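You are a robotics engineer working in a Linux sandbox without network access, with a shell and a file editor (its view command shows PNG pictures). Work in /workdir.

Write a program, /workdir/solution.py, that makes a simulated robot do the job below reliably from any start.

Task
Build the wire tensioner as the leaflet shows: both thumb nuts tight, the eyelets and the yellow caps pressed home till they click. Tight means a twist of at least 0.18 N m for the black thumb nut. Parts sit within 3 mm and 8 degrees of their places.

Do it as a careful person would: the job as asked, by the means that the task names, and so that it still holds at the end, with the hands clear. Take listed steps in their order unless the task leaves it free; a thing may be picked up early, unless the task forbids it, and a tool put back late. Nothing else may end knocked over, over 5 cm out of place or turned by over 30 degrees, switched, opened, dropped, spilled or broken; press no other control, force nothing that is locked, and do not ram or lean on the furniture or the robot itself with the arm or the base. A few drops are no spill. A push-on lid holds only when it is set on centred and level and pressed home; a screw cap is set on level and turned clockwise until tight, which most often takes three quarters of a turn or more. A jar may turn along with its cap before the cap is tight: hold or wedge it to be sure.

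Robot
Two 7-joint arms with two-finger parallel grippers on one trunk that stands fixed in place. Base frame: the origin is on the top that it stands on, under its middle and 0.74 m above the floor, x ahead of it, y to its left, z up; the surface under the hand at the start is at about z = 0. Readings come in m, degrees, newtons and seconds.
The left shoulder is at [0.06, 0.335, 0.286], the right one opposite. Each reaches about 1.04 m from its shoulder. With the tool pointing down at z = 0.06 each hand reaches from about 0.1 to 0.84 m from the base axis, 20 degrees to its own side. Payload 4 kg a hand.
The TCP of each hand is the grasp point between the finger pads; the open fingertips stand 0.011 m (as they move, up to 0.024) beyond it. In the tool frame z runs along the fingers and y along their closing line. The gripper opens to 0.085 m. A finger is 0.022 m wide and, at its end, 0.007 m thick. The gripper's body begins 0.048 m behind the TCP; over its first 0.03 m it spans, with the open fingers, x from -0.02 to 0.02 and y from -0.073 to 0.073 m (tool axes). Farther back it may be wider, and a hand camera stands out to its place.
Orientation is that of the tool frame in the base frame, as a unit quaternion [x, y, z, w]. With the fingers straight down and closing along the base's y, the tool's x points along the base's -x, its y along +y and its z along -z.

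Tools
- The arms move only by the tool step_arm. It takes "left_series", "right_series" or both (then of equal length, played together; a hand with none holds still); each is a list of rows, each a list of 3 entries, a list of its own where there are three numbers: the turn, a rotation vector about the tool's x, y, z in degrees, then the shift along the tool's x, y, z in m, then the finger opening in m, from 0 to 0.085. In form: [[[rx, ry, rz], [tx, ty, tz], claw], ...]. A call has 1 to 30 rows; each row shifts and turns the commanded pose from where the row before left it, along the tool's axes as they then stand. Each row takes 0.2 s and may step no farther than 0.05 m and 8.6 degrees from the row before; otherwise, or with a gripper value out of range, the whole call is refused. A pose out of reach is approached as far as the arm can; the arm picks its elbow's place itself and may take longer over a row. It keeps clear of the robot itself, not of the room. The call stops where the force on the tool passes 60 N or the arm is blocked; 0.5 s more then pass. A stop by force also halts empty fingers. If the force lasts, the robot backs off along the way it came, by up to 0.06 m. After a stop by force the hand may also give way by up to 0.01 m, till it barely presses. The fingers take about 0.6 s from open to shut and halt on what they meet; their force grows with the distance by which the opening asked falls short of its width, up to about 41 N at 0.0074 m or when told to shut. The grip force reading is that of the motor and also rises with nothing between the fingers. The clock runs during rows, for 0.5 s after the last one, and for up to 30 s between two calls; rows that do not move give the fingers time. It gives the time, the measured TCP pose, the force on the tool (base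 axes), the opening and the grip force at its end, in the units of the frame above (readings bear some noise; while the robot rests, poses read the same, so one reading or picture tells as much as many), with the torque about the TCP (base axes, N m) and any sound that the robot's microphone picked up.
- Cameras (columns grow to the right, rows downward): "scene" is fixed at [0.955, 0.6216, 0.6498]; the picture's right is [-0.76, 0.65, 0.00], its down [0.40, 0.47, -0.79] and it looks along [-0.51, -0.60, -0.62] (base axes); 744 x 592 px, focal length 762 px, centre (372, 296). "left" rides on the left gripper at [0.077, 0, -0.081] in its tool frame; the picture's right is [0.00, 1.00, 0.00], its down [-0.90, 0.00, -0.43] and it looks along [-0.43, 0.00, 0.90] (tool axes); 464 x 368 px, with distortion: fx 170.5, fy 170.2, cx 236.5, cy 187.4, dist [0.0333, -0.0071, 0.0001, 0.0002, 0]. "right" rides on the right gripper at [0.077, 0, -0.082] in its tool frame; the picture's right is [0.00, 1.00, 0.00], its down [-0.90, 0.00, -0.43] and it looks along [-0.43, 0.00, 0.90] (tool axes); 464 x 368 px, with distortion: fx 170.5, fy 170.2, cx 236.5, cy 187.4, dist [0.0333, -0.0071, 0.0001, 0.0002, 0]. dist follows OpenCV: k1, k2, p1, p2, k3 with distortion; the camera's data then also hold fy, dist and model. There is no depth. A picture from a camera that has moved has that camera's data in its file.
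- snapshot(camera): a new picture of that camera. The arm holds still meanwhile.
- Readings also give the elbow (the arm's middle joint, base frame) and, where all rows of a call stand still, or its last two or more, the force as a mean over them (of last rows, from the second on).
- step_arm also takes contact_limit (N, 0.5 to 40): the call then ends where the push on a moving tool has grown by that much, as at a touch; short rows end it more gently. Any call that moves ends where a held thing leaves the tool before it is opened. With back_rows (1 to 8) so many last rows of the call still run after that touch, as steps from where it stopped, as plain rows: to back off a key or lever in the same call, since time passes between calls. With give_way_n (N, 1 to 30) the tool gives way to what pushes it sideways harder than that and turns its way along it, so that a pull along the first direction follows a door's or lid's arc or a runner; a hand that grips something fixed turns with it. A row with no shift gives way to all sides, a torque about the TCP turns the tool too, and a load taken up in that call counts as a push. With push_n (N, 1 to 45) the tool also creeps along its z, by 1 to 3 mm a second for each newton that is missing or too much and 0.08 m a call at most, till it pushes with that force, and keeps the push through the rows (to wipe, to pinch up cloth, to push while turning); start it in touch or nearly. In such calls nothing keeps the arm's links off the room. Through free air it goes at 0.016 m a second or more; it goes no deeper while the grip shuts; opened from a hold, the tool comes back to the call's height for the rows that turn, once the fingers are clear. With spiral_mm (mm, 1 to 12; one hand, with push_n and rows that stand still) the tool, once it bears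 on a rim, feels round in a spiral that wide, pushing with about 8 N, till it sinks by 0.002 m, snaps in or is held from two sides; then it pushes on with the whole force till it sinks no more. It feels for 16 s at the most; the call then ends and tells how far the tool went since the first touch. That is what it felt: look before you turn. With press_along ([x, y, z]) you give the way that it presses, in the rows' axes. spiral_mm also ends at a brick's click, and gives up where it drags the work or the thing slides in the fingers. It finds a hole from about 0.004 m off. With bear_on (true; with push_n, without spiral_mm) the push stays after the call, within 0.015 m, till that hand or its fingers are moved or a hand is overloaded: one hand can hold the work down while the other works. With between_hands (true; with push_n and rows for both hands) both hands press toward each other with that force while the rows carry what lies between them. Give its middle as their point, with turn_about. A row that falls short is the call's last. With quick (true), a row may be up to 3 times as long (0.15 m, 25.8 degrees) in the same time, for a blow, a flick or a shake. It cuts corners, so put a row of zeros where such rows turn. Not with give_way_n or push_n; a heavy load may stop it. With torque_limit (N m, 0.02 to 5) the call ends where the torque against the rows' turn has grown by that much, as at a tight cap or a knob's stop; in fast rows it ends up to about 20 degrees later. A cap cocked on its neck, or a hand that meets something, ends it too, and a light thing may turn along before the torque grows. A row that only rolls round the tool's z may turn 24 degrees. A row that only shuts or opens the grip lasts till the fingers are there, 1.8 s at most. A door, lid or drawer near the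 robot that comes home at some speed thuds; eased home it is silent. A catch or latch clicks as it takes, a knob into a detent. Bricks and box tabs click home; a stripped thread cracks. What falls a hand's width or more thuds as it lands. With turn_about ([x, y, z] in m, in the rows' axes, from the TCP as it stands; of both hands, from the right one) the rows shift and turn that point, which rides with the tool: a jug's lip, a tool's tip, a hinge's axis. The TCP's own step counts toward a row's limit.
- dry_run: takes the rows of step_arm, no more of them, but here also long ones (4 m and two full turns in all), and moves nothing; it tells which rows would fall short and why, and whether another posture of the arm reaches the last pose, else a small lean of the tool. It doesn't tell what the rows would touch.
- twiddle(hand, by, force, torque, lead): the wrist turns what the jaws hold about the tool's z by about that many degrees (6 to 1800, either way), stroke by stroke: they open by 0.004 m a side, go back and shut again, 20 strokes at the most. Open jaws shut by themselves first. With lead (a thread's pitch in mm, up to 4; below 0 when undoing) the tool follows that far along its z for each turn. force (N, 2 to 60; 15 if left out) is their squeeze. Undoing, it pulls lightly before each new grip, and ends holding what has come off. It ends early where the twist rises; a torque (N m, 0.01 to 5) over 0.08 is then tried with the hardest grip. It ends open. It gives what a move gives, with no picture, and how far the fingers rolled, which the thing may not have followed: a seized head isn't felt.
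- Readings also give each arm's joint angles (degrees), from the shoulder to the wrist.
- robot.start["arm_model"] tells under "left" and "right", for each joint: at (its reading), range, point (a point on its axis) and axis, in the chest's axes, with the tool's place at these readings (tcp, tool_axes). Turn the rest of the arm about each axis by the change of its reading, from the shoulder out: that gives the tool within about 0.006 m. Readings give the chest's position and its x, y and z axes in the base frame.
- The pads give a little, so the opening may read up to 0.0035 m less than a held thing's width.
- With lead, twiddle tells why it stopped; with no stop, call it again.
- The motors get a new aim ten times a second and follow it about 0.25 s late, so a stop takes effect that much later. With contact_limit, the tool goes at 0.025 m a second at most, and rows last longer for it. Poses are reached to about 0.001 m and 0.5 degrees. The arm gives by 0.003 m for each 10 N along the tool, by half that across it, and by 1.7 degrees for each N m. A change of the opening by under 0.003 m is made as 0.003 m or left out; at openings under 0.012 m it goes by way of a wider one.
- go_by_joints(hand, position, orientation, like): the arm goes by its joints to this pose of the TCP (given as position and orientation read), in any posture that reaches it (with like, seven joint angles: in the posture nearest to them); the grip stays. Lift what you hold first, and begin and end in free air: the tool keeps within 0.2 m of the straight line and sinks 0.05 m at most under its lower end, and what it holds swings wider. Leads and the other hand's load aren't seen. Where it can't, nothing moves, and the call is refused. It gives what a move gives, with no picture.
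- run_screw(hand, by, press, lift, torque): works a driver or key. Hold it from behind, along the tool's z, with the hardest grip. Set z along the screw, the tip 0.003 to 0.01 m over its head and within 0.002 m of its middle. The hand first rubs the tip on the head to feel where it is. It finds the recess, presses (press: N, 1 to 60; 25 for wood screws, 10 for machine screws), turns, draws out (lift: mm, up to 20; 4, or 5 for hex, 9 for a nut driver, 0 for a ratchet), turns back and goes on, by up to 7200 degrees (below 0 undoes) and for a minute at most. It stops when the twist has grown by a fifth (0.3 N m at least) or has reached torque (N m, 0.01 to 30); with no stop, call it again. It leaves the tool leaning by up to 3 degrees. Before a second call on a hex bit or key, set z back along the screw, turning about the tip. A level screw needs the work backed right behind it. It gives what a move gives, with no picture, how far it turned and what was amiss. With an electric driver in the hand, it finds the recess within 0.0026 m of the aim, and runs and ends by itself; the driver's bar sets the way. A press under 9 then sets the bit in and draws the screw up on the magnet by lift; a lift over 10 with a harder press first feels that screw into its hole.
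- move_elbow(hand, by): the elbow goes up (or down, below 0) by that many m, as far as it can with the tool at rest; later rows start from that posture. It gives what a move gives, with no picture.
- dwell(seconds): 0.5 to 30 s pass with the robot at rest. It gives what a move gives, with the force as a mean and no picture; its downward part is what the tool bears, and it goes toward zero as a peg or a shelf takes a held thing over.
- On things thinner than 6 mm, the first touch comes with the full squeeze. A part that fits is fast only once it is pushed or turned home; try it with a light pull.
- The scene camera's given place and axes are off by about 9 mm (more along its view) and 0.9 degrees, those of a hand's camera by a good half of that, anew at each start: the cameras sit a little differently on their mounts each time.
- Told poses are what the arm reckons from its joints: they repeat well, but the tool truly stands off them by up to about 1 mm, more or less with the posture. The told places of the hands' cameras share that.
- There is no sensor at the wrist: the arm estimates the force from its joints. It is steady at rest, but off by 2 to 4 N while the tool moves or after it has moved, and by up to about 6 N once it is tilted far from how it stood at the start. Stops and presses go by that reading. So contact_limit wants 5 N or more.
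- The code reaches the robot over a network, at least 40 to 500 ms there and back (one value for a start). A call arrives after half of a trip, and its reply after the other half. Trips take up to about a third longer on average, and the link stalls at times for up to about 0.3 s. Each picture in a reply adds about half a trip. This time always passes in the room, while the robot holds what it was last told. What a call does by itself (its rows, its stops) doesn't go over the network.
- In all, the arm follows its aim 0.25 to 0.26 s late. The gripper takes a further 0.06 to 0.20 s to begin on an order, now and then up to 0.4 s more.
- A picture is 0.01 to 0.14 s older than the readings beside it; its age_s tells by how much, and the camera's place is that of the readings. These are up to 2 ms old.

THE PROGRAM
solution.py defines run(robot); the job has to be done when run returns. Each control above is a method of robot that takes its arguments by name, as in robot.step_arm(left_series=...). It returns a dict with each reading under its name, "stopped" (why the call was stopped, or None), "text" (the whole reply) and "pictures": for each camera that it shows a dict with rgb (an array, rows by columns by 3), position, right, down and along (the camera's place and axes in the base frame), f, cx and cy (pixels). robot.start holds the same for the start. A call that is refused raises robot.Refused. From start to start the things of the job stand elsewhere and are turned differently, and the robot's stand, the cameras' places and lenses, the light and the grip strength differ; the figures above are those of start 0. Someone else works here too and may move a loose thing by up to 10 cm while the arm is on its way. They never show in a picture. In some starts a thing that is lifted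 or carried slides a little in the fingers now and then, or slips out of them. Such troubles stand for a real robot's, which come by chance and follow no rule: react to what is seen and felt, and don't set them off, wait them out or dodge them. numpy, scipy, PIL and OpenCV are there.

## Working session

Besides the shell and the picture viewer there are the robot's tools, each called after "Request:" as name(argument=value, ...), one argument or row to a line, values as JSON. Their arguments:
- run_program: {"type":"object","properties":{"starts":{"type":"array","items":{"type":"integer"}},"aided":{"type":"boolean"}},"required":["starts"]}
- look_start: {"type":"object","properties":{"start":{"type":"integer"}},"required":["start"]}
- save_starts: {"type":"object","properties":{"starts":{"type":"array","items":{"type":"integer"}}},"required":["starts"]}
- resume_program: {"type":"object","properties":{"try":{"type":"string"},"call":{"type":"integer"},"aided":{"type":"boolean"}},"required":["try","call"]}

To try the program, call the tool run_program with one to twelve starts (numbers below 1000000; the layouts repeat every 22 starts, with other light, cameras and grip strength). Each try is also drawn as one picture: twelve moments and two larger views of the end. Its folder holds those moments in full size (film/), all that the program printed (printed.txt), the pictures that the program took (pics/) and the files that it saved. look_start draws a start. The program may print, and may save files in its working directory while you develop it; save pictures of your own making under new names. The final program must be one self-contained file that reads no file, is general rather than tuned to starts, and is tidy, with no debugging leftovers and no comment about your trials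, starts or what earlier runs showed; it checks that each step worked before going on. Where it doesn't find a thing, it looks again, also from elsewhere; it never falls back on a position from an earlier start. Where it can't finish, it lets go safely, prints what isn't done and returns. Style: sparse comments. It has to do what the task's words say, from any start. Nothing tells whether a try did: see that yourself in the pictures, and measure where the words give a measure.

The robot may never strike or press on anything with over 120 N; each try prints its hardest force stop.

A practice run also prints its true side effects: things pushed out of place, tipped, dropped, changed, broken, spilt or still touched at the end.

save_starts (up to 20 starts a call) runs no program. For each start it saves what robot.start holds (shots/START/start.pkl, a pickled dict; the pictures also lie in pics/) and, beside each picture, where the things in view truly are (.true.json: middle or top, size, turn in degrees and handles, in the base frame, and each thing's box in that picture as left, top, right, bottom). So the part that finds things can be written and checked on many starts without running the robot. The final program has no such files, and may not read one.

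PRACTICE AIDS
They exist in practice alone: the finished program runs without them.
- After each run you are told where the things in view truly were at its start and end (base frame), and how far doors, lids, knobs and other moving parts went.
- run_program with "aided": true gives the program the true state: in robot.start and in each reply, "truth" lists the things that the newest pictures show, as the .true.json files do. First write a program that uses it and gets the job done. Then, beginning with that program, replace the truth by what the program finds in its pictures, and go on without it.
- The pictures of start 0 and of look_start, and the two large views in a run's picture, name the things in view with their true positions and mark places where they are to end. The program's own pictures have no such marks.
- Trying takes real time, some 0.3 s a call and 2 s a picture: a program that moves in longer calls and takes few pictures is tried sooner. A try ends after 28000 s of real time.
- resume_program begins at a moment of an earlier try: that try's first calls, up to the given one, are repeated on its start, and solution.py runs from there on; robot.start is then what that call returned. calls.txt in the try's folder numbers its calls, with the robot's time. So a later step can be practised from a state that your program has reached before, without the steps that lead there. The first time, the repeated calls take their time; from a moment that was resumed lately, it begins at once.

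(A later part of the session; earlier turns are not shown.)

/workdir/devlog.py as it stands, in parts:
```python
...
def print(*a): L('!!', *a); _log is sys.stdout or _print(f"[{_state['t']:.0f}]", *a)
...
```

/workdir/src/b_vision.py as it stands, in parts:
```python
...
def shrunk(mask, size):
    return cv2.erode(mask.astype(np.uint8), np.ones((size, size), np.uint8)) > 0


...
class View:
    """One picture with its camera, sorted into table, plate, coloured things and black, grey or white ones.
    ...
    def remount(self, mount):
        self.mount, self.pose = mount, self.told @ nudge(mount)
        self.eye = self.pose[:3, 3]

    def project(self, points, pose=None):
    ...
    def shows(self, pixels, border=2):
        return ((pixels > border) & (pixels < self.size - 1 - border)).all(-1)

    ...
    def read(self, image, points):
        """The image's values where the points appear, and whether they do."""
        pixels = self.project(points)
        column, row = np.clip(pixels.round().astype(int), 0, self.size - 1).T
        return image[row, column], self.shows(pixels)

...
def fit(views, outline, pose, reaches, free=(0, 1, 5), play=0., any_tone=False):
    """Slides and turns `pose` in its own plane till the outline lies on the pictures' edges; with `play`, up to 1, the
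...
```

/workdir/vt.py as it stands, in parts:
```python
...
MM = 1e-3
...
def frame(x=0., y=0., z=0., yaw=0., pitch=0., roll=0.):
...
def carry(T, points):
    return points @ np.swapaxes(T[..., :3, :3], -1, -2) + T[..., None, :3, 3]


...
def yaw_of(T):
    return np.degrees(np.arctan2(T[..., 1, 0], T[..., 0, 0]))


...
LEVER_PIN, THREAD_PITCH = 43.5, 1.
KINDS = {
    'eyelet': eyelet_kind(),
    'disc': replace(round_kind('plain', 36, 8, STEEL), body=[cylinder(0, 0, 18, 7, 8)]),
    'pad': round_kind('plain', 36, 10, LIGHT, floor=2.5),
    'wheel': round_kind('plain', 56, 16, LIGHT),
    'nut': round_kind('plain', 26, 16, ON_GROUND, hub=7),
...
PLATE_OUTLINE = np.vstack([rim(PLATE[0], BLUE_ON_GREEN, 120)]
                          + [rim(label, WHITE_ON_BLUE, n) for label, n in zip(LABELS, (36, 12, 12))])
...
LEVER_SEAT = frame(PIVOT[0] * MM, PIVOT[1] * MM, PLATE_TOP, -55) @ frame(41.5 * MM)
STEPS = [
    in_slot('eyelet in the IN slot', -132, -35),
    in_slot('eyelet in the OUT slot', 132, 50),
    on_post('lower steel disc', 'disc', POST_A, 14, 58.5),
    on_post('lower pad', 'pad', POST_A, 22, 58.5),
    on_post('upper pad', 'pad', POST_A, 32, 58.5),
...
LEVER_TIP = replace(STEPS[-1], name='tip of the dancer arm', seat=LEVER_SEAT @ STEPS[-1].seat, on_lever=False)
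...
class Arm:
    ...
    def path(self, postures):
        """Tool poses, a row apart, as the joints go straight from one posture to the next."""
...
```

View /workdir/m.png

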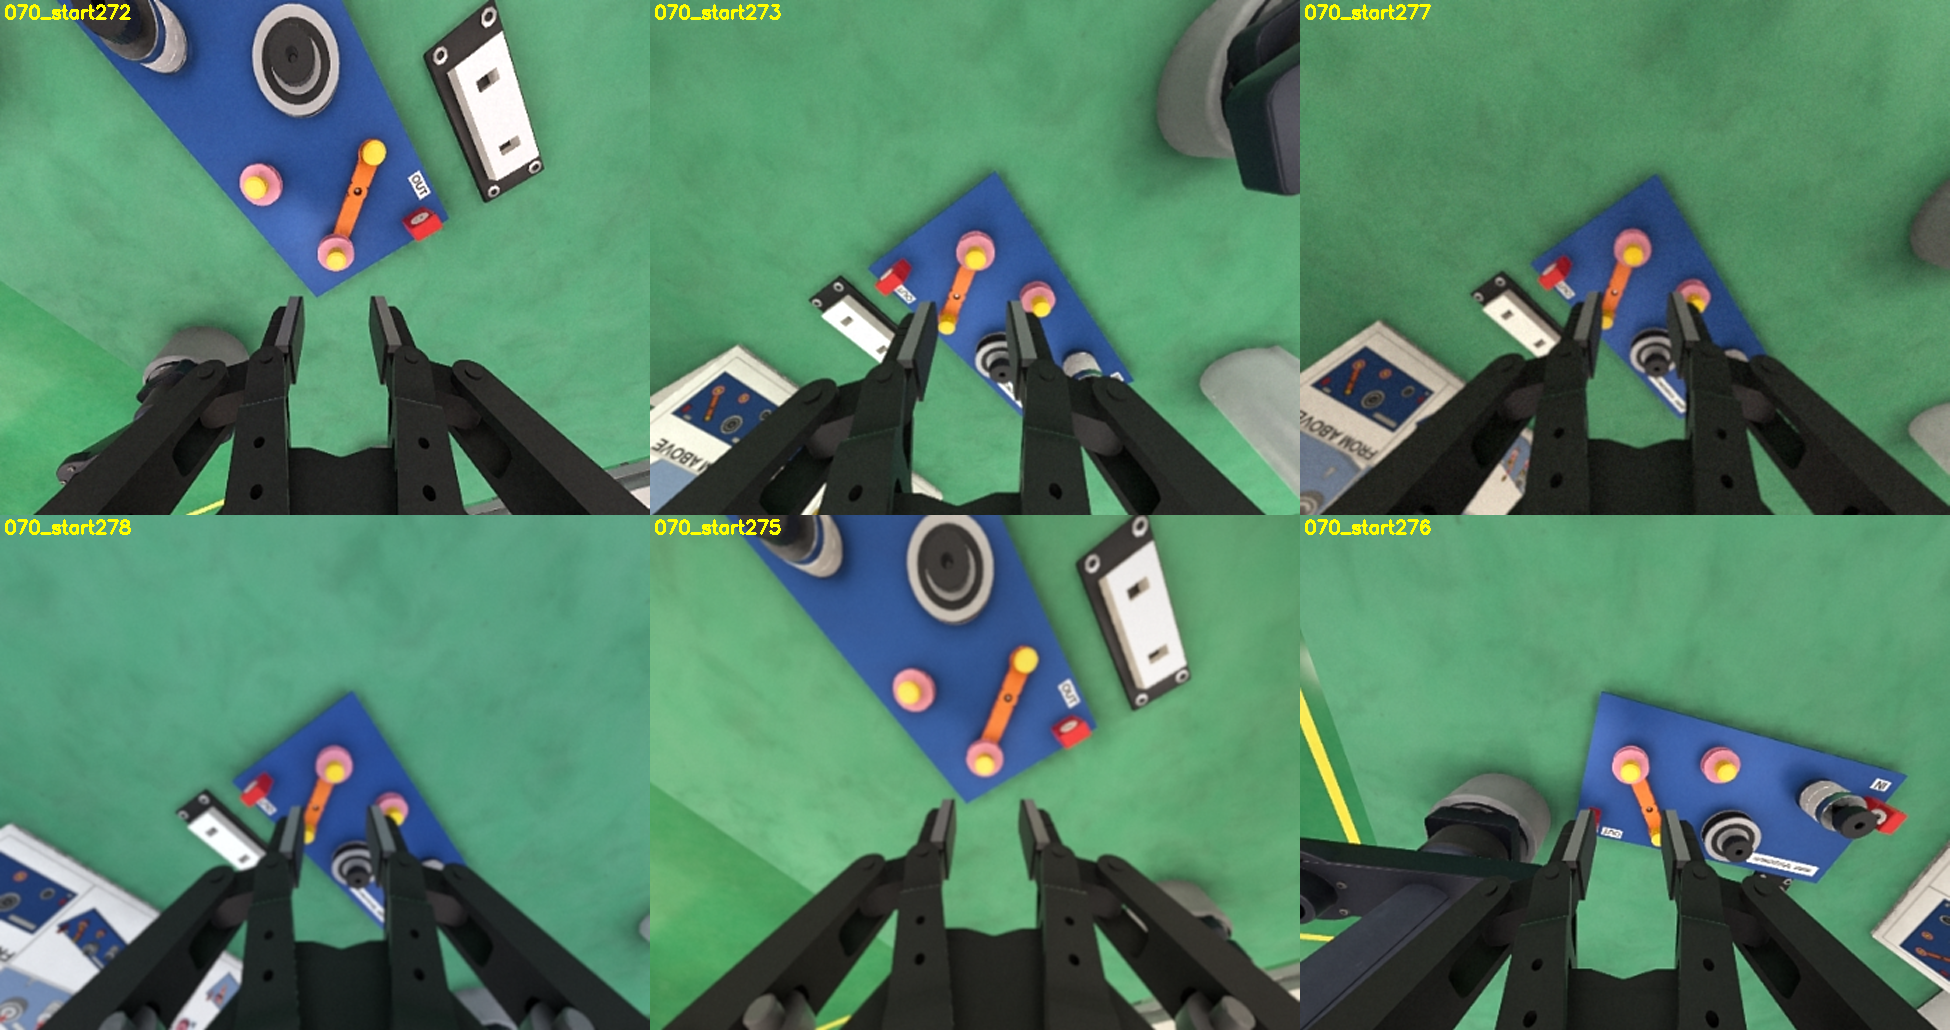

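```bash
cd /workdir && sed -n '/^def fit/,/^def /p' src/b_vision.py; sed -n '286,300p' src/a_geometry.py; sed -n '305,335p' src/a_geometry.py; cat runs/070_start278/pics/628_right.json; cat > t_lev.py <<'E'
import sys,glob,os,json
from vt import *
PL={270:(300,-22,-102),271:(444,215,-45),272:(245,150,-90),273:(245,100,-90),274:(549,-54,0),275:(449,55,180),276:(234,59,175),277:(294,-50,-90),278:(451,-55,0),281:(536,-167,-142)}
def load(f):
    j=json.load(open(f[:-3]+'json')); j=dict(j.get('camera',j)); j['rgb']=cv2.imread(f)[...,::-1]; return View(j)
for n,(x,y,yaw) in PL.items():
    fs=sorted([f for f in glob.glob(f'runs/070_start{n}/pics/*.png') if 'scene' not in f],key=lambda f:int(os.path.basename(f).split('_')[0]))
    side=fs[-1].split('_')[-1]
    P0=frame(x*MM,y*MM,0,yaw)
    own=[f for f in fs if f.endswith(side)]
    vs=[load(f) for f in own[-14:]]
    vs=[v for v in vs if v.shows(v.project(carry(P0,PLATE_OUTLINE[:,:3])),10).mean()>.5 and v.eye[2]>.12]
    P,s,m=fit(vs,PLATE_OUTLINE,P0,(12,8,5,3,2,1.5,1.5),play=1.)
    out=[]
    for f in own[-2:]:
        v=load(f); v.remount(m)
        beside=shrunk(v.image.max(2)>70,5)|shrunk(v.ground,3)
        o=PLATE_OUTLINE[v.read(beside,carry(P,PLATE_OUTLINE[:,:3]))[0]]
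        r=fit([v],o,P,(12,6,3))[0]; p,s2,mm=fit([v],o,r,(2,1.5),play=.25); v.remount(mm)
        l,sl=fit([v],KINDS['lever'].outline,p@LEVER_SEAT,(3,2,1.5))
        d=inv(p@LEVER_SEAT)@l; tip=carry(d,np.array([[LEVER_PIN*MM,0,0]]))[0]/MM-(LEVER_PIN,0,0)
        seat=p@LEVER_TIP.seat
        c,sc=fit([v],KINDS['cap'].outline,seat,(4,2,1.5),(0,1)); dc=(inv(p@LEVER_SEAT)[:3,:3]@(c-seat)[:3,3])/MM
        seat=p@LEVER_SEAT@STEPS[-4].seat
        q,sq=fit([v],KINDS['pulley'].outline,seat,(4,2,1.5),(0,1)); dq=(inv(p@LEVER_SEAT)[:3,:3]@(q-seat)[:3,3])/MM
        out.append(f'yaw {yaw_of(d):5.2f} tip {tip[0]:4.1f},{tip[1]:4.1f} ({sl:.2f}) cap {dc[0]:4.1f},{dc[1]:4.1f} ({sc:.2f}) pul {dq[0]:4.1f},{dq[1]:4.1f} ({sq:.2f})')
    print(n,len(vs),' | '.join(out))
E
./build.sh; python t_lev.py
```

```text
def fit(views, outline, pose, reaches, free=(0, 1, 5), play=0., any_tone=False):
    """Slides and turns `pose` in its own plane till the outline lies on the pictures' edges; with `play`, up to 1, the
    camera gives on its mount. Returns the pose, the share of the outline that was found there, and that mount."""
    free = list(free) + (list(range(6, 12)) if play else [])
    views, mount, state = [copy(view) for view in views], views[0].mount, np.zeros(12)
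    stiffness = np.repeat([30, 3, 150 / (play or 1), 80 / (play or 1)], 3)[free] ** 2

    def misfit(values):
        placed = pose @ nudge(values[:6])
        if play:
            for view in views:
                view.remount(mount + values[6:])
        return np.concatenate([((view.project(carry(placed, points)) - found) * across).sum(1)
                               for view, (points, found, across, _) in zip(views, edges)])

    for reach in reaches:
        edges = [view.edges(outline, pose @ nudge(state[:6]), reach, any_tone) for view in views]
        weight = np.concatenate([edge[3] for edge in edges])
        errors = misfit(state)
        slopes = np.array([(misfit(state + 1e-5 * np.eye(12)[k]) - errors) / 1e-5 for k in free])
        change = np.zeros(len(free))
        for _ in range(6):
            pull = slopes * weight / (1 + ((errors + change @ slopes) / max(.3, reach / 3 - .3)) ** 2)
            change = -np.linalg.solve(pull @ slopes.T + np.diag(stiffness), pull @ errors + stiffness * state[free])
        state[free] += change
        errors = misfit(state)
    support = ((weight > 0) & (abs(errors) < .7)).sum() / max(len(weight), len(outline) / 2)
    return (pose @ nudge(state[:6]), support) + ((views[0].mount,) if play else ())


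def best_match(views, tests, layers, turns):
    marks, pinches = bore(-14.5, 13) + bore(-5.5, 13) + [(18, 6.5, 0)], [(-4, 0, 13, 0, 22), (0, 3, 10, 90, 40)]
    return Kind('red', 32, 22, prisms, outline, frame(z=np.array([0, 13 * MM]), roll=[0, 180]), fitting, moving,
                prisms[:1], marks, pinches, True)


def lever_kind():
    body = [block(1, 0, 85, 16, 0, 8), cylinder(-41.5, 0, 10, 0, 10), cylinder(LEVER_PIN, 0, 8, 0, 11)]
    outline = np.vstack([silhouette(body, ON_GROUND, 28), ring(-41.5, 0, 3.5, 10, DARK, 12),
                         ring(-11.5, 0, 3.2, 8, DARK, 12)])
    moving = [grip for x in (-17, 0, 20) for grip in grips(16, TILTS, (0, 180), x=x, penalty=abs(x) / 100)]
    moving += grips(6, TILTS, range(0, 360, 30), x=LEVER_PIN, floor=13.5, penalty=2.)
    marks = bore(-41.5, 10) + bore(-11.5, 8) + [(LEVER_PIN, z, 0) for z in (20, 28)]
    pinches = [(x, 0, 8, 0, 16) for x in (-17, 0, 20)] + [(LEVER_PIN, 19, 32, 90, 6)]
    return Kind('orange', 103, 16, body + [cylinder(LEVER_PIN, 0, 3, 0, 32)], outline, frame()[None],
                grips(16, headings=(0, 180), x=-18), moving, body, marks, pinches, False)
    'eyelet': eyelet_kind(),
    'disc': replace(round_kind('plain', 36, 8, STEEL), body=[cylinder(0, 0, 18, 7, 8)]),
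    'pad': round_kind('plain', 36, 10, LIGHT, floor=2.5),
    'wheel': round_kind('plain', 56, 16, LIGHT),
    'nut': round_kind('plain', 26, 16, ON_GROUND, hub=7),
    'lever': lever_kind(),
    'pulley': round_kind('pink', 32, 12, LIGHT),
    'cap': replace(round_kind('yellow', 16, 14, LIGHT), marks=[(0, 0, -1)], reversible=False),
}
LOOKALIKE, CLICKING = ('disc', 'pad'), ('eyelet', 'cap')

PLATE_TOP = 12 * MM
POST_A, POST_B, POST_C, PIVOT, STOP_PIN = (-75, -35), (-12, 30), (30, -42), (62, 45), (79.2, 20.4)
PLATE = [block(0, 0, 300, 150, 0, 12), cylinder(*POST_A, 3, 0, 58.5), cylinder(*POST_B, 5, 0, 38.5),
         cylinder(*POST_C, 3, 0, 34), cylinder(*PIVOT, 3, 0, 30), cylinder(*STOP_PIN, 2.5, 0, 20)]
LABELS = [block(-95, 58, 85, 14.3, 12, 12), block(-132, -60, 16.3, 10.6, 12, 12), block(108, 66, 22.6, 10.6, 12, 12)]
PLATE_OUTLINE = np.vstack([rim(PLATE[0], BLUE_ON_GREEN, 120)]
                          + [rim(label, WHITE_ON_BLUE, n) for label, n in zip(LABELS, (36, 12, 12))])

LEAFLET_WIDTH, LEAFLET_DEPTH, LEAFLET_FACE, LEAFLET_SLOPE = 420, 193, 323, 55


@dataclass(eq=False)
class Step:
    """`seat` is the part's final pose on the plate or the lever; it meets its post `entry` above that
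    and comes to rest `rest` above it, before it is pressed or screwed home."""
    name: str
    kind: str
    seat: np.ndarray
    entry: float
    rest: float = 0.
{"position": [0.626, -0.1281, 0.2239], "right": [-0.582, -0.8131, -0.0009], "down": [-0.7332, 0.5244, 0.4331], "along": [-0.3517, 0.2527, -0.9014], "f": 170.5, "cx": 236.5, "cy": 187.4, "fy": 170.2, "dist": [0.0333, -0.0071, 0.0001, 0.0002, 0], "model": "radial", "age_s": 0.032}270 10 yaw -2.53 tip -0.4,-3.8 (0.49) cap -1.0,-3.7 (0.56) pul -0.7,-3.3 (0.91) | yaw -0.07 tip  0.4,-0.5 (0.52) cap  0.5, 0.0 (0.62) pul  0.2, 0.3 (0.84)
271 7 yaw -2.35 tip -1.2,-2.8 (0.35) cap  0.3,-3.0 (0.75) pul  1.1,-2.8 (0.53) | yaw  0.11 tip -1.1, 0.4 (0.36) cap  0.5, 0.3 (0.78) pul  1.8, 1.1 (0.50)
272 6 yaw  1.29 tip  0.2, 2.5 (0.51) cap  0.0, 2.6 (0.50) pul  0.2, 2.7 (0.97) | yaw  0.87 tip  0.3, 1.7 (0.49) cap -0.0, 1.6 (0.59) pul  0.3, 1.4 (0.94)
273 9 yaw -0.91 tip -0.4,-1.1 (0.35) cap  0.4,-1.1 (0.66) pul -0.1,-0.9 (0.62) | yaw -0.92 tip -1.5,-0.8 (0.37) cap  0.7,-1.4 (0.81) pul  0.8,-0.9 (0.66)
274 10 yaw -2.60 tip -1.3,-3.0 (0.28) cap  0.7,-3.0 (0.72) pul  4.0,-1.0 (0.59) | yaw -0.83 tip  0.4,-0.9 (0.28) cap  0.8,-0.8 (0.72) pul  4.0, 0.9 (0.59)
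275 8 yaw -1.31 tip  0.2,-1.3 (0.45) cap  0.0, 2.5 (0.25) pul  0.8,-1.2 (0.78) | yaw -0.99 tip  0.1,-0.8 (0.42) cap  1.3, 1.2 (0.41) pul  0.1,-0.1 (0.78)
276 8 yaw -0.37 tip  0.3,-0.6 (0.34) cap  1.1,-0.9 (0.41) pul  0.3,-0.5 (0.69) | yaw -0.40 tip -1.1,-0.6 (0.31) cap  1.0,-0.8 (0.44) pul  0.3,-0.6 (0.56)
277 10 yaw -1.84 tip -0.0,-2.3 (0.29) cap  0.6,-1.9 (0.72) pul  3.2,-0.8 (0.59) | yaw  0.64 tip -1.9, 1.5 (0.32) cap  0.7, 1.5 (0.75) pul  1.3, 2.6 (0.47)
278 11 yaw -2.05 tip -1.2,-2.6 (0.31) cap  0.6,-2.6 (0.69) pul  3.7,-0.7 (0.62) | yaw -0.94 tip -1.4,-1.2 (0.31) cap  0.9,-1.2 (0.56) pul  0.5,-0.8 (0.59)
281 5 yaw -2.30 tip  0.1,-3.5 (0.51) cap  1.8,-2.9 (0.47) pul -0.1,-3.4 (0.81) | yaw -0.57 tip  0.2,-1.2 (0.53) cap  0.1,-1.1 (0.59) pul  0.2,-0.8 (0.78)
```

```bash
cd /workdir && cmp solution.py solution_069.py && cmp solution.py runs/070_start281/solution.py && echo "solution.py is the tested file"; sed -n 1,22p solution.py; grep -nE "open\(|pickle|truth|imread|imwrite|np\.load|sleep" solution.py; python -c "import solution; print(callable(solution.run))"; for d in runs/069_start* runs/070_start*; do echo "$d slips=$(grep -c slipped $d/printed.txt) missed=$(grep -c missed $d/printed.txt) $(tail -1 $d/printed.txt)"; done
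```

```text
solution.py is the tested file
"""Builds the wire tensioner: finds the plate and the parts with the cameras and fits them in the leaflet's order."""
from collections import Counter
from contextlib import suppress
from copy import copy
from dataclasses import dataclass, field, replace
from itertools import chain as concatenated, islice, product

import cv2
import numpy as np
from numpy.linalg import inv, norm
from scipy.linalg import block_diag
from scipy.ndimage import binary_fill_holes
from scipy.spatial import Delaunay
from scipy.spatial.transform import Rotation

MM = 1e-3
cv2.setNumThreads(1)


class Retry(Exception):
    """An attempt went wrong in a way that a fresh one may mend."""

True
runs/069_start257 slips=0 missed=0 the tensioner is built
runs/069_start258 slips=1 missed=0 the tensioner is built
runs/069_start260 slips=0 missed=0 the tensioner is built
runs/069_start261 slips=2 missed=0 the tensioner is built
runs/069_start262 slips=0 missed=0 the tensioner is built
runs/069_start263 slips=0 missed=0 the tensioner is built
runs/069_start264 slips=1 missed=1 the tensioner is built
runs/069_start265 slips=0 missed=1 the tensioner is built
runs/069_start266 slips=0 missed=0 the tensioner is built
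runs/069_start267 slips=0 missed=0 the tensioner is built
runs/069_start268 slips=0 missed=0 the tensioner is built
runs/069_start269 slips=0 missed=1 the tensioner is built
runs/070_start270 slips=0 missed=0 the tensioner is built
runs/070_start271 slips=6 missed=0 the tensioner is built
runs/070_start272 slips=0 missed=1 the tensioner is built
runs/070_start273 slips=0 missed=2 the tensioner is built
runs/070_start274 slips=3 missed=0 the tensioner is built
runs/070_start275 slips=1 missed=1 the tensioner is built
runs/070_start276 slips=0 missed=0 the tensioner is built
runs/070_start277 slips=0 missed=0 the tensioner is built
runs/070_start278 slips=0 missed=0 the tensioner is built
runs/070_start281 slips=2 missed=0 the tensioner is built
```

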